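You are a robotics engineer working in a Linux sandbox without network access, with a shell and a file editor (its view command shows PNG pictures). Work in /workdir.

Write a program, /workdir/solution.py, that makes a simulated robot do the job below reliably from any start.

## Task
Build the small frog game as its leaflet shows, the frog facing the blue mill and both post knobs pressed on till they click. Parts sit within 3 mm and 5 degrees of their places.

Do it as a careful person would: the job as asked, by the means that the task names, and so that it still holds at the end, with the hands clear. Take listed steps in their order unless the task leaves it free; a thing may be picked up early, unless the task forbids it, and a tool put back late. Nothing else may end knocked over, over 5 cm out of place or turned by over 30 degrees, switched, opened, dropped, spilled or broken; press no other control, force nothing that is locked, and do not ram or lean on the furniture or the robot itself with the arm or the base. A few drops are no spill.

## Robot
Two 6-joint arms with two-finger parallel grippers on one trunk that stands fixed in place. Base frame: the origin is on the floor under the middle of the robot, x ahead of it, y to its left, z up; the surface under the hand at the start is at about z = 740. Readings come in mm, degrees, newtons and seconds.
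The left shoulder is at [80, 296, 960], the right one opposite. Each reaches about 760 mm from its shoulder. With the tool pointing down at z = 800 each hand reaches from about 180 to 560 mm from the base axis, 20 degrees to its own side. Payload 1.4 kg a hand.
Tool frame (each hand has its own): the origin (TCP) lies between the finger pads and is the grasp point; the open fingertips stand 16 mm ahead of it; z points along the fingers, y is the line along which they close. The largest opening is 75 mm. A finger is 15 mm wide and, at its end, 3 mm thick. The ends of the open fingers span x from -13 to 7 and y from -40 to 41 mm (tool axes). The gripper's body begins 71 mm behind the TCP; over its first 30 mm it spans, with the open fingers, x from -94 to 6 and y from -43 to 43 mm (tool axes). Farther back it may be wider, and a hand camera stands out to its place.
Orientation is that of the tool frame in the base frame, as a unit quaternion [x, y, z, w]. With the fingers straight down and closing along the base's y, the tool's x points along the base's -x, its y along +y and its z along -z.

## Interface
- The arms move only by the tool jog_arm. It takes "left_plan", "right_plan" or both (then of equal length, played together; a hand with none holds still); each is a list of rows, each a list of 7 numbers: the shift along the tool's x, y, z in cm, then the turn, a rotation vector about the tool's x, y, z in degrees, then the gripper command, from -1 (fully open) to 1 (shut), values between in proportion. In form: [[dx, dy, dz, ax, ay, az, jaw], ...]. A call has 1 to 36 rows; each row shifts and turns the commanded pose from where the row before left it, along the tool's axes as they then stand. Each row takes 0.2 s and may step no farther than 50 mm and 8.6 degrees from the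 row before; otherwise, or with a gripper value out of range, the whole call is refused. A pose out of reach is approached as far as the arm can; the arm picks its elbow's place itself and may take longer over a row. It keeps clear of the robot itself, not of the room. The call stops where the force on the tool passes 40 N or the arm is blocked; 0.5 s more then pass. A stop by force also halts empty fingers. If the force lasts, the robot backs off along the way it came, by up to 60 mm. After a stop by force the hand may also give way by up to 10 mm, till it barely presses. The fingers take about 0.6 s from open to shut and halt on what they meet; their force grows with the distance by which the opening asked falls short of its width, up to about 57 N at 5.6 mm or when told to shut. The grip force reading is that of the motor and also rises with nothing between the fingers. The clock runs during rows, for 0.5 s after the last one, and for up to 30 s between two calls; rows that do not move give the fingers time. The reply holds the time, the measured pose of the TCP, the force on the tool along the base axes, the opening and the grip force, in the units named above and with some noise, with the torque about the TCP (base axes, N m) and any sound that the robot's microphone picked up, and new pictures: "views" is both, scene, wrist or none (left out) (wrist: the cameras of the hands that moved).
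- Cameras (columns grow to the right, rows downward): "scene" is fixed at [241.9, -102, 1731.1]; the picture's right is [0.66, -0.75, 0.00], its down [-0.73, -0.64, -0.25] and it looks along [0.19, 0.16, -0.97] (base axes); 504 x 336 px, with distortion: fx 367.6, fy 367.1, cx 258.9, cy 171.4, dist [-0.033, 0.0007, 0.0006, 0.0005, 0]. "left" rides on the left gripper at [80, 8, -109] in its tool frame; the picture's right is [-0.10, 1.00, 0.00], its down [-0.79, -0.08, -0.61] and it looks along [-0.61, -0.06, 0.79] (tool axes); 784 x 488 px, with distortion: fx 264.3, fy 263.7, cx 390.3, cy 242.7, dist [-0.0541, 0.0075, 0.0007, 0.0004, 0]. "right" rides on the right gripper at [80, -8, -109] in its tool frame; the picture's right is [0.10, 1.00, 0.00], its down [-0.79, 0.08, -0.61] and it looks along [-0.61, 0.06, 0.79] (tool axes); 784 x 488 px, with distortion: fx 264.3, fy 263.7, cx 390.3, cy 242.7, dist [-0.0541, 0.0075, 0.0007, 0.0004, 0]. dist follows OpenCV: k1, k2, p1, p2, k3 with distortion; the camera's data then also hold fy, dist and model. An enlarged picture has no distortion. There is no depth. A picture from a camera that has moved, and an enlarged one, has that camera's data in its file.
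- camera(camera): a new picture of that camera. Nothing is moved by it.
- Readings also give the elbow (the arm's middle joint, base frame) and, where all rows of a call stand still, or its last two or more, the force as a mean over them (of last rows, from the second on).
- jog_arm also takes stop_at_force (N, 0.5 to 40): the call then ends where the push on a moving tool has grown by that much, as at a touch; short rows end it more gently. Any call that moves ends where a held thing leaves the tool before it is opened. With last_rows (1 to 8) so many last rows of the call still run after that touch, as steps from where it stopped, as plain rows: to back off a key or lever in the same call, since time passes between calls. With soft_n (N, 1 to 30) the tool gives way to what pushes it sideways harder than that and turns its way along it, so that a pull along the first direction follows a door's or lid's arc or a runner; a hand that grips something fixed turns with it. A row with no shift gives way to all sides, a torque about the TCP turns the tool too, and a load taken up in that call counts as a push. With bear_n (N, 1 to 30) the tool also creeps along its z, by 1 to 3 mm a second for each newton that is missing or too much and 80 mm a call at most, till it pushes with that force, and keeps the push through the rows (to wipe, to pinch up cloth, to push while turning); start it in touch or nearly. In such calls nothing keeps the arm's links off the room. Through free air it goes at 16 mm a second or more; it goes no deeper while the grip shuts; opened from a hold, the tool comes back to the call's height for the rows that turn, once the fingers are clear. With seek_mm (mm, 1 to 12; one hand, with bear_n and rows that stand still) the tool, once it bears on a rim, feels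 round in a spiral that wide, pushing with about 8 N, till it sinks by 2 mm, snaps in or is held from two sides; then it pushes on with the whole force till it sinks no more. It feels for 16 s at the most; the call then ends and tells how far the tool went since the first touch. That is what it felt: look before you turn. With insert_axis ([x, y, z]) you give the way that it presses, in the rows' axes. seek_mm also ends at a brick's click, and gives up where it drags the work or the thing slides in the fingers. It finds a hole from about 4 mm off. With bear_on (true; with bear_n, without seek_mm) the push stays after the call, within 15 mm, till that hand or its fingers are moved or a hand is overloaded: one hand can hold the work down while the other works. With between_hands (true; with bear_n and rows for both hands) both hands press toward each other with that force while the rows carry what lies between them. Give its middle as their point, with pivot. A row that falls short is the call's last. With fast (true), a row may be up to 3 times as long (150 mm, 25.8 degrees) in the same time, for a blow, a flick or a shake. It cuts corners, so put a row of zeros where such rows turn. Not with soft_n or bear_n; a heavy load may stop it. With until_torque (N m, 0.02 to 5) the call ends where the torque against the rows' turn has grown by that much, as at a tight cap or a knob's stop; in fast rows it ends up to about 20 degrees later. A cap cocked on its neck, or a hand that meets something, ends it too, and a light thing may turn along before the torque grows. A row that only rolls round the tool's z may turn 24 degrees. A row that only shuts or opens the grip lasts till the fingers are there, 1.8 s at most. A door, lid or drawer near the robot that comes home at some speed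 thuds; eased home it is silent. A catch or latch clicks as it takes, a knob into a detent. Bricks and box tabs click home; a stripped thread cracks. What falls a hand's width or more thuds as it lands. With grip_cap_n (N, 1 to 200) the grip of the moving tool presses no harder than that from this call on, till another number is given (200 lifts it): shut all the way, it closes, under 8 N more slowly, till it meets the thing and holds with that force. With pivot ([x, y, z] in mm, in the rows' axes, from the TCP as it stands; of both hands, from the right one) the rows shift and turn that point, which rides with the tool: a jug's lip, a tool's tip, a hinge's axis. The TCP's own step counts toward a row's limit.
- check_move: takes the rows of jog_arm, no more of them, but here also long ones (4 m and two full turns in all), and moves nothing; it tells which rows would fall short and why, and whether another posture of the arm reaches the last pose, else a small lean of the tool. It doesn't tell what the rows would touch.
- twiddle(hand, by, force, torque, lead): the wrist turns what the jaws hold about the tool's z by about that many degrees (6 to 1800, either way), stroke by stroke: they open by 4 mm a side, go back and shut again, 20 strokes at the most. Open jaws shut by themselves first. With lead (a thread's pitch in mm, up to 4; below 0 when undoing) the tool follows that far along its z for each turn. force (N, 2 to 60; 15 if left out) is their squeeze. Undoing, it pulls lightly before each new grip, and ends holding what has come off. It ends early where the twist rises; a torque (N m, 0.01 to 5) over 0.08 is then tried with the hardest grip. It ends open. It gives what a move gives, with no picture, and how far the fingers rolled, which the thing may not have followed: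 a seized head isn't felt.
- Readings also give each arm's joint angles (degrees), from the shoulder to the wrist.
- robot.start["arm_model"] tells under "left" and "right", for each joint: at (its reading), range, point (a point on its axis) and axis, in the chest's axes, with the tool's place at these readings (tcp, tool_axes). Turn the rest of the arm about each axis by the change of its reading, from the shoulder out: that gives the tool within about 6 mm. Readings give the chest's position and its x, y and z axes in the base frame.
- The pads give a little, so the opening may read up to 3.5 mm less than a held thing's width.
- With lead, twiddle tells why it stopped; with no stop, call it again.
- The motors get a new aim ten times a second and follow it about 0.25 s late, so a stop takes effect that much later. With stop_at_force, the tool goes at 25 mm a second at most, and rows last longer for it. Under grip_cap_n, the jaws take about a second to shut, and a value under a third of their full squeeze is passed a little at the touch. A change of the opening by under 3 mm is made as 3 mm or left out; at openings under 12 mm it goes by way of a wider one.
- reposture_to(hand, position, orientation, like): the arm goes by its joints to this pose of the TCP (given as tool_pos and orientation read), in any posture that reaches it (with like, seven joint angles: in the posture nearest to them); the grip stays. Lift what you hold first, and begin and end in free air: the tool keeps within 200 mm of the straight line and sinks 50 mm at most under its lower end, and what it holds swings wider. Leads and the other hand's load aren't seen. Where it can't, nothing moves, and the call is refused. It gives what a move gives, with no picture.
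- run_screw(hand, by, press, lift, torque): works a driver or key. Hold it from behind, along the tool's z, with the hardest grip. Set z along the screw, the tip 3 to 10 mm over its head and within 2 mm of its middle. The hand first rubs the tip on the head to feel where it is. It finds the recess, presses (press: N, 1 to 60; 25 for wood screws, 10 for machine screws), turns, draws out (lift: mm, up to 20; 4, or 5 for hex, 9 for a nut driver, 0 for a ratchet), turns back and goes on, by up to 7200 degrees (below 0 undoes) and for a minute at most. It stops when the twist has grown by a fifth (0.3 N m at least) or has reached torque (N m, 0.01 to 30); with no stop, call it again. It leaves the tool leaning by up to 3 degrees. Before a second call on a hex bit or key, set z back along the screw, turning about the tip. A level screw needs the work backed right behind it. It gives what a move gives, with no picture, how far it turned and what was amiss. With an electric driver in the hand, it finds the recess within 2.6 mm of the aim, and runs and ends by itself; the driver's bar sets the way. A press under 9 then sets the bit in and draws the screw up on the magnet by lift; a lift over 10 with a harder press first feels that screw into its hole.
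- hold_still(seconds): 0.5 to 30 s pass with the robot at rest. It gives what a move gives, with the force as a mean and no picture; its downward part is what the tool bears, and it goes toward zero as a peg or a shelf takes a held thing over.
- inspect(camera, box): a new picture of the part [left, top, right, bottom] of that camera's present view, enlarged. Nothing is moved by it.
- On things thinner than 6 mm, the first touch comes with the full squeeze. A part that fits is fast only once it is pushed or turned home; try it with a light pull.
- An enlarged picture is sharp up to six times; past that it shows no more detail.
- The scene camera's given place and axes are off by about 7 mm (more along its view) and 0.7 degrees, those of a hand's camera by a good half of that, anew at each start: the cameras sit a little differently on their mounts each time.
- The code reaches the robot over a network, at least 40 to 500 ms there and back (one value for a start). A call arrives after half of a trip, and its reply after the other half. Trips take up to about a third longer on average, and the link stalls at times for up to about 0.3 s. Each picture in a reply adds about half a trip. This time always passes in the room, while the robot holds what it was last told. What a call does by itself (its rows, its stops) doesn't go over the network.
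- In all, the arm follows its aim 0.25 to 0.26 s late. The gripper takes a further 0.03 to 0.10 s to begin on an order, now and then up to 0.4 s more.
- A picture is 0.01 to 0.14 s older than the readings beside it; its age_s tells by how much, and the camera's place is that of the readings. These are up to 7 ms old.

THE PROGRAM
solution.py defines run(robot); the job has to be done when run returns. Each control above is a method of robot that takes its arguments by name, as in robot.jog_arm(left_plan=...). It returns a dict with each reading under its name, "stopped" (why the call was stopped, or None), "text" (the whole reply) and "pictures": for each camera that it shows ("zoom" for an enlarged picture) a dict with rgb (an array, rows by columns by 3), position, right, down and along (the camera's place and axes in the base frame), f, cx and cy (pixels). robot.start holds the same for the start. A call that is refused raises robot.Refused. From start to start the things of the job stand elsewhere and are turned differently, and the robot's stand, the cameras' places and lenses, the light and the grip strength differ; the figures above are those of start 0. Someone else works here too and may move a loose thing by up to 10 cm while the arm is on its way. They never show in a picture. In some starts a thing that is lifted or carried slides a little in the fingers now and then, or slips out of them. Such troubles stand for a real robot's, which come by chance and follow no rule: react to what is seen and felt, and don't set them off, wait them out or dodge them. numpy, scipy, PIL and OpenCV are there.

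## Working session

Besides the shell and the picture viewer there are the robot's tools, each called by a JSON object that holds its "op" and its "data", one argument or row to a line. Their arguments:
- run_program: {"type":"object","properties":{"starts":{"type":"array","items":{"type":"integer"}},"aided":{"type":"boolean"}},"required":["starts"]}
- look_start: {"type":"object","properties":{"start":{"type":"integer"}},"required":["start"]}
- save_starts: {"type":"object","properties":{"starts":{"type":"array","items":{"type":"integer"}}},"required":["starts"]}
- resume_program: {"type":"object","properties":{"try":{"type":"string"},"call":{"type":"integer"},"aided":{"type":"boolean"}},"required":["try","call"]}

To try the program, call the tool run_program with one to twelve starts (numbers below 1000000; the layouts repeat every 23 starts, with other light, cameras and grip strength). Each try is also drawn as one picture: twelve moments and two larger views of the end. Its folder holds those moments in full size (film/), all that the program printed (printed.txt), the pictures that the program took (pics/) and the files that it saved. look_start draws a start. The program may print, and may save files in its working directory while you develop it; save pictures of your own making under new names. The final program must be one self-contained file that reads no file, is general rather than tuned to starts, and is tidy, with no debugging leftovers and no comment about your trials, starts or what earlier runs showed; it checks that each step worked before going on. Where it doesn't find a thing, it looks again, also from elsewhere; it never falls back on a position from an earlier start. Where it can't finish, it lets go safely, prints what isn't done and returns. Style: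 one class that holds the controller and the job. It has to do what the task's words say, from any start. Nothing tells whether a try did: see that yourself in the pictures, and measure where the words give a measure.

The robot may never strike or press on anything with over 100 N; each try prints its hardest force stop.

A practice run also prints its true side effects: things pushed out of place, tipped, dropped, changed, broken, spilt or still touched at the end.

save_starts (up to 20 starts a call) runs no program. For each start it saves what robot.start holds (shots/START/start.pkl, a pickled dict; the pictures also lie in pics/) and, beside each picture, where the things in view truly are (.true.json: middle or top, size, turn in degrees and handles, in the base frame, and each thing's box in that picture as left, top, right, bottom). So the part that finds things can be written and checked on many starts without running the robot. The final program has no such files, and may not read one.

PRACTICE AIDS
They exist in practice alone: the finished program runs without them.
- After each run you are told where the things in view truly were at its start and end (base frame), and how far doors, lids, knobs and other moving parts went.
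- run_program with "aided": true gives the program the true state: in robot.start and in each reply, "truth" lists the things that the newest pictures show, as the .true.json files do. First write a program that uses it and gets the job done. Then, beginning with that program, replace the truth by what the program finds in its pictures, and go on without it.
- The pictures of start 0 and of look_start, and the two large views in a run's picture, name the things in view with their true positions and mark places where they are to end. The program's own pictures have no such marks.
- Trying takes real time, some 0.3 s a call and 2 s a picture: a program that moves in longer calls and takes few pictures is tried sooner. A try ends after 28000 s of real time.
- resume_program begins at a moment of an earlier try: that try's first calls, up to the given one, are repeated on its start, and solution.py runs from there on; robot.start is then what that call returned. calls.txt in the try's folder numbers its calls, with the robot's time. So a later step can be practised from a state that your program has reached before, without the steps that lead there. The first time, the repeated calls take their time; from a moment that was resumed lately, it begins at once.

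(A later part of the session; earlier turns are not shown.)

```bash
cd /workdir && cat src/h_map.py src/i_plan.py
```

```text
    # ------------------------------------------------------------ the map of the table

    def loose(self, *kinds):
        """The parts, of these kinds or of any, that are not in their places."""
        return [thing for thing in self.things if thing.kind in (kinds or ORDER) and thing.seat is None]

    def missing(self):
        """The kinds of the parts that are not on the map, each as often as it is lacking."""
        return [kind for k, kind in enumerate(ORDER) if ORDER[:k + 1].count(kind) > sum(t.kind == kind for t in self.things)]

    def lose(self, thing, how):
        """Takes a part off the map, to be looked for round its last place."""
        self.things, self.lost_at = self.others(thing), thing.pose[:3, 3]
        for arm in self.arms.values():
            arm.held = None if arm.held is thing else arm.held
        raise Trouble("the %s %s" % (thing.kind, how))

    def find_standing(self, model, views):
        """The pose in which the views show a large thing standing on the table, or None."""
        sights = [self.sight(view) for view in views]
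        starts = standing_poses(model, views, [(self.base.model, self.base.pose)], 3)
        best = max((fit(model, start, sights, 10, count=300) for start in starts), key=lambda result: result.share * result.score)
        return levelled(best.pose) if best.share > 0.28 else None

    def find_boards(self, views):
        """Finds the boards' holder and what stands in each of its slots."""
        holder = self.find_standing(BOARDS, views)
        if holder is not None:
            boards = [self.add(kind, holder @ slot) for slot, kind in zip(SLOTS, ("side board", "side board", "back board"))]
            self.add("board holder", holder)
            for board in boards:
                sights = [self.sight(view, board) for view in views]
                results = [fit(board.model, board.pose @ half, sights, 4, (2, 1), 300) for half in HALF_TURN]
                board.pose = max(results, key=lambda result: result.score).pose

    def spots_of(self, kinds, views):
        """Where the views show the colours of these parts, on the table or on the base: the likeliest places first."""
        def over_base(points):
            return (np.abs(carry(inverse(self.base.pose), points)[..., :2]) < self.base.model.high[:2]).all(-1)

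        spots = []
        for colour in sorted({KIT[kind].colour_of for kind in kinds}):
            covers = [(t.model, t.pose) for t in self.things if t.model.colour_of == colour or t.model.high[2] > 60]
            alike = [(shape([p]), t.pose) for t in self.things for p in t.model.pieces if p.colour == colour or t is self.base and p.colour == WOOD]
            found = colour_spots(views, colour, covers, 0, lambda points: ~over_base(points))
            found += [(point, 0.6 * strength) for point, strength in colour_spots(views, colour, alike, DECK, over_base)]
            found = [(point, strength * ramp(min(norm(point - at) for at in SHOULDER.values()), 760, 660)
                      * ramp(norm(point - self.base.pose[:3, 3]), 620, 380)) for point, strength in found]
            found.sort(key=lambda spot: -spot[1])
            wanted = sum(KIT[kind].colour_of == colour for kind in kinds)
            spots += [Record(colour=colour, point=point, rank=k - wanted, views=[]) for k, (point, strength) in enumerate(found) if strength > 0.12]
        return spots

    def find_parts(self, views):
        """Looks closely at the spots where the views may show the missing parts, and maps those that it recognises."""
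        spots = self.spots_of(self.missing(), views)
        for ranks in (range(-9, 0), range(0, 2), range(2, 5)):
            sizes = {KIT[kind].colour_of: max(44, 1.1 * KIT[kind].radius) for kind in sorted(self.missing(), key=lambda kind: KIT[kind].radius)}
            batch = [spot for spot in spots if spot.rank in ranks and spot.colour in sizes]
            if not batch:
                continue
            for arm, quality in self.tour(np.array([spot.point for spot in batch]), 2):
                for spot in itertools.compress(batch, quality > 0.15):
                    spot.views.append(self.zoom(arm, spot.point, sizes[spot.colour] + 4))
            results = []
            for spot in batch:
                sights = [self.sight(view) for view in spot.views[-3:]]
                covers = [(t.model, t.pose) for t in self.things if t.model.colour_of == spot.colour]
                blobs = [blob for blob in (blob_at(sight, spot.colour, spot.point, sizes[spot.colour], covers) for sight in sights) if blob.mask.any()]
                kinds = [kind for kind in dict.fromkeys(ORDER) if KIT[kind].colour_of == spot.colour and KIT[kind].radius < sizes[spot.colour]]
                if blobs:
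                    results.append(max(((recognise(KIT[kind], spot.point, blobs, sights, self.things), kind) for kind in kinds), key=lambda pair: pair[0].merit))
            for result, kind in sorted(results, key=lambda pair: -pair[0].merit):
                middle = carry(result.pose, KIT[kind].middle)
                print("spot", kind, round(result.merit, 2), middle.round())  # DEV
                if kind in self.missing() and result.merit > 0.22 and all(
                        norm(middle - carry(t.pose, t.model.middle)) > 15 for t in self.things if t.kind == kind):
                    self.claim_seat(self.add(kind, settled(KIT[kind], result.pose)))

    def claim_seat(self, thing):
        """Counts a part that was found in one of its places as seated."""
        for k in self.free_seats(thing.kind):
            for at in self.base.pose @ thing.model.seats[k] @ thing.model.same:
                if in_place(thing.kind, thing.pose, at, 5):
                    thing.pose, thing.seat = at, k
                    return

    def take_stock(self, views):
        """Maps the holders and all parts, and the bare table between them."""
        self.find_boards(views)
        for kind in ("rail", "peg holder"):
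            at = self.find_standing(KIT[kind], views)
            if at is not None:
                self.add(kind, at)
        self.find_parts(views)
        self.bare = bare_table(views, self.things)

    def search(self, near):
        """Looks anew for the missing parts: round the point, then all over the table."""
        grid = table_grid(45).reshape(-1, 3)
        grid = grid[(grid[:, 0] > 180) & (grid[:, 0] < 700) & (np.abs(grid[:, 1]) < 450)]
        for points, most in ((grid[norm(grid[:, :2] - near[:2]) < 150], 4), (grid, 9)):
            views = [self.see(arm) for arm, _ in self.tour(points, 3, most=most)]
            self.check_map(views)
            self.find_parts(views)
            if not self.missing():
                return

    def check_map(self, views):
        """Follows the base and the holders if they have been moved, and forgets the parts that are no longer in their places."""
        if not any(self.base_in(view) is not None for view in sorted(views, key=self.base_shows, reverse=True)[:3]):
            return
        for thing in list(self.things):
            sights = [self.sight(view, thing) for view in views]
            if thing is self.base or thing.seat is not None or thing.kind == "board holder" or any(arm.held is thing for arm in self.arms.values()):
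                continue
            result = fit(thing.model, thing.pose, sights, 5, (3, 3), 300)
            if result.points > 60 and result.share < 0.2:
                self.things = self.others(thing)
                at = self.find_standing(thing.model, views) if hasattr(thing.model, "slices") else None
                if at is not None:
                    self.add(thing.kind, at)

    def base_shows(self, view):
        """How many points of the base's outline the view should show."""
        return len(visible_outline(view, self.base.model, inverse(view.camera) @ self.base.pose, view.hand, 200).points)

    def base_in(self, view):
        """The base's pose as this view has it, or None. The map follows it if it has been moved."""
        at = self.find_base(view)
        if at is not None and max(np.array(apart(self.base.pose, levelled(at))) / (MOVED, 3)) > 1:
            print("base moved", offset(self.base.pose, at))  # DEV
            self.move_base(levelled(at))
        return at
    # ------------------------------------------------------------ planning

    def strain(self, arm, model, grips, at, lift, world, least=0.8):
        """What each grip costs with the part at that pose, for the arm's posture and for want of room.

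        Of the poses that look the same the best is taken; these are returned too. least is the smallest margin allowed.
        """
        tools = (at @ model.same)[:, None] @ grips.pose
        costs = ease(arm.name, arm.errors, tools, lift, least)
        for width in np.unique(grips.width):
            rooms, wide = np.where(np.isfinite(costs) & (grips.width == width), 99.0, -99.0), opening_for(width)
            for rise, back, gap in ((0, 0, wide), (0, 0, width), (0, 0.5, wide), (0, 1, wide), (min(lift / 2, 16), 0, width), (lift, 0, width)):
                good = rooms > least - 0.5
                if good.any():
                    rooms[good] = np.minimum(rooms[good], self.hand_room(raised(tools[good], rise) @ pose(back * BACK[:3, 3]), gap, world, 7))
            good = rooms > least - 0.5
            if good.any():
                between_arms = room_between({arm.name: joints_for(arm.name, tools[good]), arm.other.name: PARKED[arm.other.name]})
                rooms[good] = np.minimum(rooms[good], np.nan_to_num(between_arms, nan=99) - 10)
            tight = np.where(rooms > least - 0.5, 3 * ramp(rooms, 6.5, 1.5) ** 2 + 7 * ramp(rooms, 1.5, 0), np.inf)
            costs += np.where(grips.width == width, tight, 0)
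        return costs.min(0), at @ model.same[costs.argmin(0)]

    def takes(self, thing, world):
        """The grips worth trying on the part, what taking it with each costs each arm, and the part's poses that go with them."""
        def judged(grips):
            costs, poses = zip(*(self.strain(arm, thing.model, grips, thing.pose, self.rise(thing), world) for arm in self.arms.values()))
            whim = self.random.uniform(0, min(self.setbacks, 3), (len(grips.cost), 2))
            return Record(**vars(grips), take=np.stack(costs, 1) + grips.cost[:, None] + whim, start=np.stack(poses, 1))

        grips = judged(grips_of(thing.kind))
        if grips.take.min() > 3 and thing.model.radius < 50:
            askew = judged(grips_of(thing.kind, True))
            askew.take += 1
            grips = joined(grips, rows_of(askew, np.unique(np.argsort(askew.take, 0)[:20])))
        return grips

    def built_up_to(self, kind):
        """Stand-ins for the parts that will be on the base before this kind."""
        return [Record(model=KIT[earlier], pose=self.base.pose @ seat)
                for earlier in set(ORDER[:ORDER.index(kind)]) for seat in KIT[earlier].seats]

    def free_seats(self, kind):
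        return [k for k in range(len(KIT[kind].seats)) if not any(t.kind == kind and t.seat == k for t in self.things)]

    def resting_places(self, thing, world):
        """Poses in which the part could be put on the bare table, with what each costs."""
        model, grid, count = thing.model, table_grid(4.0), 260 * min(1 + self.setbacks, 3)
        inland = ndimage.distance_transform_edt(self.bare) * 4
        rests = [(spin(rest), cost) for rest, cost in model.rests if cost < 5 or self.setbacks]
        cells = np.argwhere(inland > 12)
        poses, costs = [], []
        for cell in cells[self.random.integers(len(cells), size=12 * count)] if len(cells) else []:
            rest, cost = rests[self.random.integers(len(rests))]
            at = spin(self.random.uniform(0, 360) * Z) @ rest @ pose(-model.middle)
            poses.append(pose(grid[tuple(cell)] - carry(at, model.corners)[:, 2].min() * Z) @ at)
            costs.append(cost)
        poses = np.reshape(poses, (-1, 4, 4))
        points = carry(poses, model.skin[::len(model.skin) // 80 + 1])
        cells = np.clip((points[..., :2] - grid[0, 0, :2]) / 4, 0, np.array(inland.shape) - 1).astype(int)
        rooms = np.full(len(poses), 40.0)
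        for other in world:
            rooms = np.minimum(rooms, distance_to(other.model, carry(inverse(other.pose), points)).min(-1))
        good = np.flatnonzero((rooms > 14) & (inland[cells[..., 0], cells[..., 1]].min(-1) > 4))[:count]
        return poses[good], np.array(costs)[good] + 1.5 * ramp(rooms[good], 40, 14)

    def plan(self, thing, aside=False, coming=()):
        """The first move of the cheapest way to take the part to a seat, directly or by way of the table; None if there is none.

        At the seat, the camera had better look down than ahead. With aside, the part is put on the table in any case, clear of what is coming. A part in a hand starts from there.
        """
        model, arms, seats = thing.model, list(self.arms.values()), self.free_seats(thing.kind)
        later = self.others(thing) + self.built_up_to(thing.kind) + list(coming)
        base = next((other.pose for other in coming if other.model is self.base.model), self.base.pose)
        holder = next((arm for arm in arms if arm.held is thing), None)
        if holder:
            grips = joined(grips_of(thing.kind), Record(pose=[inverse(holder.grip)], width=[holder.width], depth=[0], cost=[0], square=[True]))
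            grips.take, grips.start = np.full((len(grips.cost), 2), np.inf), np.zeros((len(grips.cost), 2, 4, 4))
            grips.take[-1, arms.index(holder)] = 0
        else:
            grips = self.takes(thing, self.others(thing))
        take = grips.take.T

        def strains(at, lift, world):
            found = [self.strain(arm, model, grips, at, lift, world) for arm in arms]
            if holder:
                costs, poses = found[arms.index(holder)]
                costs[-1:], poses[-1:] = self.strain(holder, model, rows_of(grips, [-1]), at, lift, world, -0.4)
            return [np.array(column) for column in zip(*found)]

        def move(a, g, cost, goal, seat):
            return Record(thing=thing, arm=arms[a], grip=rows_of(grips, g), start=grips.start[g, a], cost=cost, goal=goal, seat=seat)

        at_base = [other for other in later if other is not self.base or base is self.base.pose]
        seat_costs, seat_poses = map(np.array, zip(*(strains(base @ model.seats[k], model.lift + HOVER + 3, at_base) for k in seats)))
        seat_costs += 2.5 * ramp(-(seat_poses @ grips.pose)[..., 2, 0], 0.3, 0.85)
        put = np.where(grips.square, seat_costs.min(0), np.inf)
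        a, g = np.unravel_index((take + put).argmin(), take.shape)
        k = seat_costs[:, a, g].argmin()
        best = None if aside or np.isinf((take + put)[a, g]) else move(a, g, (take + put)[a, g], inverse(base) @ seat_poses[k, a, g], seats[k])
        if best and best.cost < REGRIP or np.isinf(take.min()) or np.isinf(put.min()) and not (holder or aside):
            return best
        places, place_costs = self.resting_places(thing, later)
        lowest = hand_balls(40)[ConvexHull(hand_balls(40)[:, :3]).vertices]
        holds = np.full((len(places),) + take.shape, np.inf)
        for same in model.same[::len(model.same) // 9 + 1]:
            tools = (places @ same)[:, None] @ grips.pose
            high = (tools[..., 2, :3] @ lowest[:, :3].T - lowest[:, 3]).min(-1) + tools[..., 2, 3] > TABLE
            for a, arm in enumerate(arms):
                holds[:, a][high] = np.minimum(holds[:, a][high], ease(arm.name, arm.errors, tools[high], 30) + 0.3)
        checked, again = {}, np.where(grips.square & (grips.depth > 0), grips.cost, np.inf)
        for _ in range(min(40, len(places))):
            stops = holds + (REGRIP + place_costs)[:, None, None] / 2
            left = (stops + again + put).min((1, 2))
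            for _ in range(2):
                left = (stops + again + np.minimum(put, (stops + left[:, None, None]).min(0))).min((1, 2))
            totals = take + stops + np.minimum(left, 50 if holder or aside else np.inf)[:, None, None]
            sure = np.isin(np.arange(len(places)), list(checked))[:, None, None]
            i, a, g = np.unravel_index((totals - 0.15 * len(checked) * sure).argmin(), totals.shape)
            if totals[i, a, g] >= (best.cost if best else np.inf):
                break
            if i in checked:
                return move(a, g, totals[i, a, g], checked[i][a, g], None)
            holds[i], checked[i] = strains(places[i], 30, later)
        return best

    def rise(self, thing):
        """How far the part has to be lifted to come free."""
        over_base = (np.abs(carry(inverse(self.base.pose) @ thing.pose, thing.model.middle)[:2]) < self.base.model.high[:2]).all()
        return max(30, thing.model.lift + 12 if over_base else 0)

    def shut_in(self, kind):
        """A later part that would be hard to get at once this kind is on the base, or None."""
        coming = [Record(model=KIT[kind], pose=self.base.pose @ seat) for seat in KIT[kind].seats]
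        for thing in self.loose():
            if thing.kind != kind and norm(thing.pose[:2, 3] - self.base.pose[:2, 3]) < 260:
                before, after = (self.takes(thing, self.others(thing) + more).take.min() for more in ([], coming))
                if after > before + 1.5:
                    return thing
        return None

    def blocking(self, kind):
        """A later part that keeps the hands from a part of this kind, or None."""
        for thing, other in itertools.product(self.loose(kind), self.loose()):
            if other.kind != kind and gap_between(other, thing) < 45:
                world = self.others(thing, other)
                if self.takes(thing, world).take.min() < self.takes(thing, world + [other]).take.min() - 5:
                    return other
        return None

    def seat_cost(self, kind, world):
        """What the best grip costs at the hardest seat of this kind."""
        model, grips, world = KIT[kind], grips_of(kind), world + self.built_up_to(kind)
        return max(min((self.strain(arm, model, grips, self.base.pose @ seat, model.lift + HOVER + 3, world)[0] + grips.cost).min()
                       for arm in self.arms.values()) for seat in model.seats)

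    def pull_for(self, kinds):
        """How far to draw the base nearer so that these kinds and their seats are within reach, and the parts in its way."""
        home, options = self.base.pose, []
        free = [thing for thing in self.others(self.base) if thing.seat is None]
        gaps = [min(gap_between(thing, self.base) - 3, 12) for thing in free]
        for length in (0, 28, 42, 65, 90):
            self.move_base(pose(-length * X) @ home)
            in_the_way = [thing for thing, gap in zip(free, gaps) if gap_between(thing, self.base) < gap]
            if length and length + self.pulled > MOST_PULL or any("holder" in thing.kind for thing in in_the_way):
                break
            world = self.others(*in_the_way)
            costs = [self.takes(thing, self.others(thing, *in_the_way)).take.min()
                     for thing in world if thing.kind in kinds and thing.seat is None and thing.pose[0, 3] > home[0, 3]]
            costs += [self.seat_cost(kind, [t for t in world if t.kind not in ORDER]) + 2.5 for kind in kinds]
            options.append((np.clip(costs, 5.5, 20).sum() + len(in_the_way) + length / 20, length, in_the_way))
            if max(costs) < 6.5:
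                break
        self.move_base(home)
        return min(options)[1:]
```

```bash
cd /workdir && cat src/j_hands.py src/k_job.py src/l_run.py
```

```text
    # ------------------------------------------------------------ taking and putting

    def approach(self, arm, goal, gap=None):
        """Goes to where the goal can be looked at from a safe distance, with the fingers at that gap.

        Returns the view from there, and the base's pose as that view has it.
        """
        self.park(arm.other)
        if gap is not None and self.room_on(arm, arm.joints[None], gap)[0] > 12:
            self.set_gap(arm, gap)
            gap = None
        inward = unit((SHOULDER[arm.name] - goal[:3, 3]) * (1, 1, 0))
        stands = self.joints(arm, np.array([pose(up * Z + back * inward) @ goal for up, back in (
            (70, 15), (70, 45), (45, 10), (45, 35), (70, 80), (25, 5), (25, 25), (100, 120), (10, 10))]))
        stands = stands[leeway(arm.name, stands) > 2]
        stands = stands[self.room_on(arm, stands, gap) > 9] if len(stands) else stands
        self.travel(arm, stands[0] if len(stands) else self.joints(arm, goal))
        if gap is not None:
            self.set_gap(arm, gap)
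        view, before = self.see(arm), self.base.pose
        base = self.base_in(view) if self.base_shows(view) > 60 else None
        if self.base.pose is not before:
            raise Trouble("the base has been moved")
        return view, before if base is None else base

    def close_views(self, arm, thing, wide=None):
        """Views that show the part well from where the arm stands; a wide view from there may do."""
        if thing.model.radius < 50:
            return [self.zoom(arm, carry(thing.pose, thing.model.middle), thing.model.radius + 12)]
        return [wide or self.see(arm)]

    def confirm(self, thing, views, slack):
        """Refines the part's pose on the views. A part that is not there is taken off the map."""
        sights = [self.sight(view, thing) for view in views]
        starts = [thing.pose] + ([shifted_to_match(views[-1], thing.model, thing.pose, slack * views[-1].focal[0] / 150)] if slack > 6 else [])
        result = best_fit(thing.model, starts, sights, slack, STANDING, 800, True)
        print("confirm", thing.kind, round(result.share, 2), result.points, offset(thing.pose, result.pose))  # DEV
        if result.share < 0.22 and result.points > 30:
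            self.lose(thing, "is not where it was")
        before, thing.pose = thing.pose, result.pose
        if max(np.array(apart(*(at @ pose(thing.model.middle) for at in (before, thing.pose)))) / (10, 10)) > 1:
            raise Trouble("the %s has been moved" % thing.kind)

    def pick(self, move):
        """Grips the part and lifts it free."""
        arm, thing, grip = move.arm, move.thing, move.grip
        thing.pose = move.start
        wide, _ = self.approach(arm, thing.pose @ grip.pose @ BACK, opening_for(grip.width))
        views = self.close_views(arm, thing, wide)
        self.confirm(thing, views, 9)
        self.travel(arm, self.joints(arm, thing.pose @ grip.pose @ BACK))
        self.confirm(thing, views + self.close_views(arm, thing), 6)
        goal = thing.pose @ grip.pose
        self.home_in(arm, goal @ pose(-16 * Z), goal[:3, 2], [0 * Z], 2.0)
        self.home_in(arm, goal, goal[:3, 2], [0 * Z], 1.8)
        miss = apart(self.tool(arm), goal)[0]  # DEV
        at = inverse(self.tool(arm)) @ thing.pose
        self.set_gap(arm, 0)
        print("gripped", thing.kind, grip.width, arm.gap, round(miss, 1))  # DEV
        if arm.gap < 3 or grip.square and not -7 < arm.gap - grip.width < 10:
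            self.set_gap(arm, opening_for(grip.width))
            self.glide(arm, [goal @ BACK])
            self.lose(thing, "was not between the fingers as it should be")
        rise = self.rise(thing)
        arm.held, arm.grip, arm.width, thing.seat = thing, at, max(arm.gap + 2, grip.width * grip.square), None
        if not self.glide(arm, [raised(self.tool(arm), rise)]):
            raise Trouble("the %s does not come free" % thing.kind)
        squared = moved(np.eye(4), offset(np.eye(4), at @ grip.pose) * (1, 0, 1, 0, 1, 0)) @ inverse(grip.pose)
        arm.guesses = [squared, at]
        self.check_grip(arm)

    def check_grip(self, arm, views=None):
        """Measures how the part lies in the hand. If it is not as it was taken, it is looked for as if it had slid or swung."""
        thing, model, tool = arm.held, arm.held.model, self.tool(arm)
        if arm.gap < min(arm.width - 4, 3.5):
            self.lose(thing, "has slipped out of the fingers")
        sights = [self.sight(view, thing) for view in views or self.close_views(arm, thing)]
        axes = block_diag(tool[:3, :3], tool[:3, :3])
        doubt = axes @ np.diag(np.array([2.5, 1.2, 2.5, 2.5, 4, 2.5]) ** -2) @ axes.T
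        result = best_fit(model, tool @ np.array(arm.guesses), sights, 3 if len(sights) == 1 else 8, doubt, 900, True)
        if result.share < 0.6:
            near = tool @ pose(2 * np.array([X, -X, Y, -Y])) @ arm.guesses[0]
            result = max(result, best_fit(model, near, sights, 3, doubt, 900, True), key=lambda result: result.score)
        if result.share < 0.5:
            swings = (12, 26) if model.radius > 50 else (12, 26, 42, 60)
            slips = [pose(10 * Z) @ spin(side * angle * Y) @ pose(-10 * Z) for angle in swings for side in (1, -1)]
            slips += list(pose(7 * np.array([0 * X, X, -X, Z])))
            free = axes @ np.diag(np.array([6, 1.2, 6, 2.5, 15, 2.5]) ** -2) @ axes.T
            rough = best_fit(model, tool @ np.array(slips) @ arm.guesses[0], sights, 7, free, 400, True)
            rough = fit(model, rough.pose, sights, 2, doubt, 900, True)
            print("  slid?", round(result.share, 2), round(rough.share, 2), offset(arm.grip, inverse(tool) @ rough.pose))  # DEV
            if rough.share > result.share + 0.15:
                result, arm.guesses = rough, [inverse(tool) @ rough.pose]
        print("  in hand", round(result.share, 2), result.points, offset(arm.grip @ pose(model.middle), inverse(tool) @ result.pose @ pose(model.middle)))  # DEV
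        arm.grip, thing.pose = inverse(tool) @ result.pose, result.pose
        if len(sights) > 1 and result.share > 0.5:
            arm.guesses = [arm.grip]

    def height(self, thing, goal):
        return (carry(thing.pose, thing.model.middle) - carry(goal, thing.model.middle))[2]

    def lower(self, arm, goal, height, step=3.0):
        """Aims the held part at so many mm over its goal; tells how high over it it has come."""
        self.glide(arm, [raised(goal, height) @ inverse(arm.grip)], step)
        return self.height(arm.held, goal)

    def push(self, arm, goal, height, times, wiggle=0.0):
        """Pushes the held part down, a little harder each time and keeping it in line, till it clicks or is so near its goal.

        Tells how high over the goal it then is.
        """
        thing, middle = arm.held, pose(arm.held.model.middle)
        for _ in range(times):
            miss = offset(thing.pose @ middle, goal @ middle)
            if -miss[2] < height or self.clicked or norm(miss[3:]) > 6 or arm.force[2] > 32 or arm.adrift:
                break
            step = np.r_[np.clip(0.7 * miss[:2], -2, 2), -3 if wiggle else -5, np.clip(0.5 * miss[3:], -1, 1)]
            self.nudge(arm, step, carry(arm.grip, thing.model.middle), wiggle)
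            print("  push", wiggle, offset(goal @ middle, thing.pose @ middle), arm.force, self.clicked)  # DEV
        return self.height(thing, goal)

    def let_go(self, arm):
        """Opens the fingers where the part stands and backs off from it."""
        thing, arm.held = arm.held, None
        self.set_gap(arm, opening_for(arm.width))
        self.glide(arm, [self.tool(arm) @ BACK])
        return thing

    def set_down(self, move):
        """Puts the held part on the table."""
        arm, goal = move.arm, move.goal
        self.approach(arm, raised(goal, 25) @ inverse(arm.grip))
        self.travel(arm, self.joints(arm, raised(goal, 25) @ inverse(arm.grip)))
        self.check_grip(arm)
        self.home_in(arm, raised(goal, 8) @ inverse(arm.grip), -Z, carry(arm.grip, arm.held.model.corners), 2.0)
        height = self.lower(arm, goal, 3)
        for aim in np.arange(0.5, -10, -2.5):
            before, height = height, self.lower(arm, goal, aim)
            print("down", aim, round(height, 1), arm.force)  # DEV
            if before - height < 1 and height < 4 and height > aim + 1.5:
                break
        thing = self.let_go(arm)
        self.confirm(thing, self.close_views(arm, thing), 7)
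        thing.pose = settled(thing.model, thing.pose)

    def watch(self, arm):
        """Takes the other arm to where it sees the held board's face and the base. Returns that arm, or None."""
        other, thing = arm.other, arm.held
        joints = self.lookouts(other)
        points = np.vstack([carry(thing.pose, thing.model.corners), carry(self.base.pose, np.c_[square(0, 0, 180), [DECK] * 4])])
        quality, ways = self.seen_from(other, joints, points)
        gains = quality.mean(1) * ramp(np.abs(ways[:, :-4].mean(1) @ thing.pose[:3, 1]), 0.2, 0.6)
        for lower in (0, thing.model.lift + HOVER):
            gains *= room_between({other.name: joints, arm.name: self.joints(arm, raised(self.tool(arm), -lower))}) > 45
        best, back = np.argsort(-gains)[:30], inverse(self.tool(arm))
        for k in best:
            eye = self.camera(other, joints[k])[:3, 3]
            gains[k] *= 1 - hidden(gripper(round(arm.gap)), carry(back, eye), carry(back @ thing.pose, thing.model.skin[::9])).mean()
        gains[best] *= self.room_on(other, joints[best]) > 15
        k = best[gains[best].argmax()]
        print("watch", round(gains[k], 2), self.camera(other, joints[k])[:3, 3])  # DEV
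        if gains[k] < 0.1 or self.route(other, joints[k]) is None:
            return None
        self.travel(other, joints[k])
        return other

    def sight_base(self, arm, thing, watcher):
        """The base's pose as the arm's camera has it, most exactly near the part, and the views that show the part best."""
        wide = self.see(arm)
        close = self.close_views(arm, thing, wide)
        at = self.base_in(wide)
        if at is None:
            raise Trouble("the base is not in sight")
        model, sights = self.built([wide] + [view for view in close if view is not wide])
        at = fit(model, at, sights, 2, (3, 1), 1500, True).pose
        side = watcher and self.see(watcher)
        seen = side and self.find_base(side)
        return at, ([] if seen is None else [tied(side, seen, at)]) + close

    def seat(self, move):
        """Lines the held part up over its seat and lowers it into it. A side board comes up to the tall post from the front."""
        arm, thing, model = move.arm, move.thing, move.thing.model

        def hover(base, more=0):
            return raised(base @ move.goal, model.lift + HOVER + more) @ inverse(arm.grip)

        fronts = [pose(-mm * Y) for mm in ((14, 9, 5) if thing.kind == "side board" else ())]
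        front = next((at for at in fronts if leeway(arm.name, self.joints(arm, hover(self.base.pose @ at, 3))) > 1), np.eye(4))
        wide, base = self.approach(arm, hover(self.base.pose @ front, 3))
        self.check_grip(arm, self.close_views(arm, thing, wide))
        self.travel(arm, self.joints(arm, hover(base @ front, 3)))
        watcher = self.watch(arm) if "board" in thing.kind else None
        heights = carry(move.goal, model.corners)[:, 2]
        feet = model.corners[heights < heights.min() + 14]
        for shift in [0 * X, 0 * X] + list(self.random.permutation([1.5 * X, -1.5 * X, 1.5 * Y, -1.5 * Y])[:2]):
            for _ in range(3):
                base, views = self.sight_base(arm, thing, watcher)
                base = base @ pose(shift)
                self.check_grip(arm, views)
                miss = norm((carry(thing.pose, feet) - carry(base @ move.goal, feet))[:, :2]).max()
                print("hover", thing.kind, offset(base @ move.goal, thing.pose), round(miss, 2))  # DEV
                if miss > 0.9:
                    self.home_in(arm, hover(base), -Z, carry(arm.grip, feet), 0.8)
                if miss < 3.5:
                    break
            if self.insert(arm, base @ move.goal):
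                self.relax(arm)
                self.let_go(arm)
                thing.pose, thing.seat = self.base.pose @ move.goal, move.seat
                return self.check_seat(arm, thing, watcher)
            self.glide(arm, [hover(base, 3)])
        raise Trouble("the %s does not go into its place" % thing.kind)

    def insert(self, arm, goal):
        """Lowers the held part into its seat, wiggling it where it catches; a knob is pressed on till it clicks.

        Tells whether it is home. A board may be left to slide down the last bit.
        """
        thing, entered = arm.held, arm.held.model.lift - 5
        self.clicked = False
        self.lower(arm, goal, entered - 4, 2.0)
        print("entered", offset(goal, thing.pose), arm.force)  # DEV
        if self.push(arm, goal, entered, 3, 3.5) > entered:
            return False
        self.lower(arm, goal, -3, 4.0)
        print("lowered", offset(goal, thing.pose), arm.force)  # DEV
        if thing.kind != "knob":
            return self.push(arm, goal, 1.2, 3, 3.0) < (6 if "board" in thing.kind else 2.5)
        if self.push(arm, goal, 2.5, 2, 3.0) < 4:
            self.push(arm, goal, -12, 22)
        return self.clicked

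    def sits(self, thing, views):
        """The seated part's fit to the views, and whether that shows it well in its place. The mill is free to turn."""
        model, sights, middle = thing.model, [self.sight(view, thing) for view in views], pose(thing.model.middle)
        turns = spin(np.outer((0, 22, 45, 68) if thing.kind == "mill" else (0,), X))
        result = best_fit(model, thing.pose @ middle @ turns @ inverse(middle), sights, 4, (3, 4), 900)
        if result.share < 0.45:
            lifted = best_fit(model, [raised(thing.pose, model.lift * share) for share in (0.5, 1)], sights, 6, (6, 8), 900)
            result = lifted if lifted.score > 1.3 * result.score else result
        result.well = result.share > 0.25 and in_place(thing.kind, result.pose, thing.pose, 3)
        print("sits", thing.kind, result.well, round(result.share, 2), result.points, offset(thing.pose @ middle, result.pose @ middle))  # DEV
        return result

    def check_seat(self, arm, thing, watcher):
        """Makes sure by sight that the part just let go sits in its place."""
        try:
            base, views = self.sight_base(arm, thing, watcher)
            well = self.sits(thing, [tied(view, base, self.base.pose) for view in views]).well
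        except Trouble:
            well = False
        if not well:
            self.verify([thing])

    def verify(self, things):
        """Looks at these seated parts from two sides. One that is out of its place is loose again, or lost."""
        views = [[] for _ in things]
        for arm, quality in self.tour(np.array([carry(thing.pose, thing.model.middle) for thing in things]), 2, most=4):
            wide = self.see(arm)
            base = self.base_in(wide)
            for thing, seen in itertools.compress(zip(things, views), (quality > 0.15) & (base is not None)):
                seen += [tied(view, base, self.base.pose) for view in self.close_views(arm, thing, wide)]
        for thing, seen in zip(things, views):
            result = self.sits(thing, seen) if seen else None
            if result and result.points > 40 and not result.well:
                if result.share < 0.25:
                    self.lose(thing, "is not in its place")
                thing.pose, thing.seat = result.pose, None
                raise Trouble("the %s does not sit right" % thing.kind)

    def hook_for(self, shift):
        """The arm, and its tool's pose on the base, with which the shut fingertips best hook into a round hole of the deck."""
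        options = []
        for hole, arm in itertools.product(carry(self.base.pose, [(x, y, DECK) for x, y in ROUND_HOLES]), self.arms.values()):
            tools = pose(hole - 8 * Z, TURNS[TURNS[:, 2, 2] < -0.85]) @ pose(-15.5 * Z)
            lever = hole - self.base.pose[:3, 3]
            costs = (sum(ease(arm.name, arm.errors, pose(k * shift) @ tools, 40) for k in (0, 1)) + 8 * tools[:, 2, 2]
                     + (abs(np.cross(lever, shift)[2]) - 0.5 * lever @ shift) / norm(shift) / 10)
            good = np.isfinite(costs)
            if good.any():
                rooms = np.minimum(self.hand_room(raised(tools[good], 18), 0, self.things),
                                   self.hand_room(pose(shift) @ tools[good], 0, [t for t in self.others(self.base) if t.seat is None]))
                options += [(cost, arm, tool) for cost, tool, room in zip(costs[good], tools[good], rooms) if room > 7]
        if not options:
            raise Trouble("no hand can get hold of the base")
        _, arm, tool = min(options, key=lambda option: option[0])
        return arm, inverse(self.base.pose) @ tool

    def pull_base(self, shift):
        """Draws the base by the shift."""
        arm, hook = self.hook_for(shift)
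        self.approach(arm, raised(self.base.pose @ hook, 30), 0)
        self.travel(arm, self.joints(arm, raised(self.base.pose @ hook, 30)))
        start = self.base_in(self.see(arm))
        if start is None:
            raise Trouble("the base is not in sight")
        self.home_in(arm, start @ hook, -Z, [0 * Z], 4)
        origin, length, way = self.tool(arm)[:3, 3], norm(shift) + 7, unit(shift)
        aim = length
        for _ in range(3):
            self.glide(arm, [pose(aim * way) @ start @ hook], 5)
            short = length - (self.tool(arm)[:3, 3] - origin) @ way
            print("pull", aim, short, arm.force)  # DEV
            if short < 3 or arm.adrift:
                break
            aim += short
        self.glide(arm, [pose(-5 * way) @ self.tool(arm), pose(40 * Z - 5 * way) @ self.tool(arm)])
        self.pulled += norm(shift)
        self.move_base(pose(shift) @ self.base.pose)
        self.base_in(self.see(arm))
    # ------------------------------------------------------------ the job

    def to_do(self):
        """The kinds of the parts that are not yet in their places, in the leaflet's order."""
        seated = [thing.kind for thing in self.things if thing.seat is not None]
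        return [kind for k, kind in enumerate(ORDER) if ORDER[:k + 1].count(kind) > seated.count(kind)]

    def put(self, thing, aside=False, coming=()):
        """Takes the held part to its seat, or else to the table."""
        move = self.plan(thing, aside, coming)
        if move is None:
            raise Trouble("there is nowhere to put the %s" % thing.kind)
        if move.seat is None:
            self.set_down(move)
        else:
            self.seat(move)

    def fetch(self, things, aside=False, coming=()):
        """Takes the easiest of these parts and puts it where it has to go next."""
        moves = [move for move in (self.plan(thing, aside, coming) for thing in things) if move]
        if not moves:
            raise Trouble("no hand can get at the %s" % things[0].kind)
        move = min(moves, key=lambda move: move.cost)
        self.pick(move)
        self.put(move.thing, aside, coming)

    def step(self):
        """Does the next thing that the job needs."""
        kind = self.to_do()[0]
        held = [arm.held for arm in self.arms.values() if arm.held]
        if held:
            self.put(held[0], held[0].kind != kind or self.setbacks > 1 and "board" not in kind)
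        elif self.missing():
            self.search(self.lost_at)
            if self.missing():
                raise Trouble("not found: " + ", ".join(self.missing()))
        elif self.setbacks % 4 == 3 or not self.make_room(kind):
            self.fetch(self.loose(kind))

    def make_room(self, kind):
        """Moves a part or the base, if this kind needs that or would shut in a later part. Tells whether it did."""
        length, in_the_way = self.pull_for(set(self.to_do()) if "board" in kind else {kind})
        if in_the_way:
            small = [thing for thing in in_the_way if thing.model.radius < 50]
            self.fetch(small or in_the_way, True, [Record(model=self.base.model, pose=pose(-(length + 8) * X) @ self.base.pose)])
        elif length:
            self.pull_base(-length * X)
        else:
            thing = self.blocking(kind) or self.shut_in(kind)
            if thing is None:
                return False
            self.fetch([thing], True)
        return True

    def back_off(self):
        """Takes each hand that is close to something straight back or up, whichever gives it more room."""
        for arm in self.arms.values():
            tool = self.tool(arm)
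            if self.room_on(arm, arm.joints[None])[0] < 8 or arm.adrift:
                goals = np.array([raised(tool, 25), raised(tool, 10)] + ([] if arm.held else [tool @ BACK, raised(tool @ BACK, 15)]))
                joints = self.joints(arm, goals)
                good = leeway(arm.name, joints) > -1
                if good.any():
                    halves = self.joints(arm, between(tool, goals[good], 0.4))
                    self.glide(arm, [goals[good][(self.room_on(arm, joints[good]) + 2 * self.room_on(arm, halves)).argmax()]])

    def attempt(self, action, *arguments):
        """Does something that may fail; tells whether it worked."""
        try:
            action(*arguments)
            return True
        except (Trouble, self.robot.Refused) as trouble:
            print("Setback:", trouble)
            self.setbacks += 1
            return False

    def finish(self):
        """Puts down what a hand still holds and takes the hands clear."""
        for arm in self.arms.values():
            for _ in range(3):
                if arm.held:
                    self.attempt(self.back_off)
                    self.attempt(self.put, arm.held, True)
        for arm in self.arms.values():
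            if not self.attempt(self.park, arm):
                self.attempt(self.back_off)
                self.attempt(self.park, arm)

    def build(self):
        """Builds the game, step by step, and looks it over; after a setback it tries again, in other ways."""
        mapped = any(self.attempt(lambda: self.take_stock(self.survey())) for _ in range(3))
        self.setbacks, checked = 0, False
        for _ in range(80):
            left = len(self.to_do())
            if checked or not mapped or self.setbacks > 7:
                break
            if self.setbacks:
                self.attempt(self.back_off)
            if not left:
                checked = self.attempt(self.verify, [thing for thing in self.things if thing.seat is not None])
            elif self.attempt(self.step) and len(self.to_do()) < left:
                self.setbacks = 0
        self.finish()
        print("Not done: " + ", ".join(self.to_do()) if self.to_do() else "The game is built.")
def run(robot):
    FrogGame(robot).build()
```

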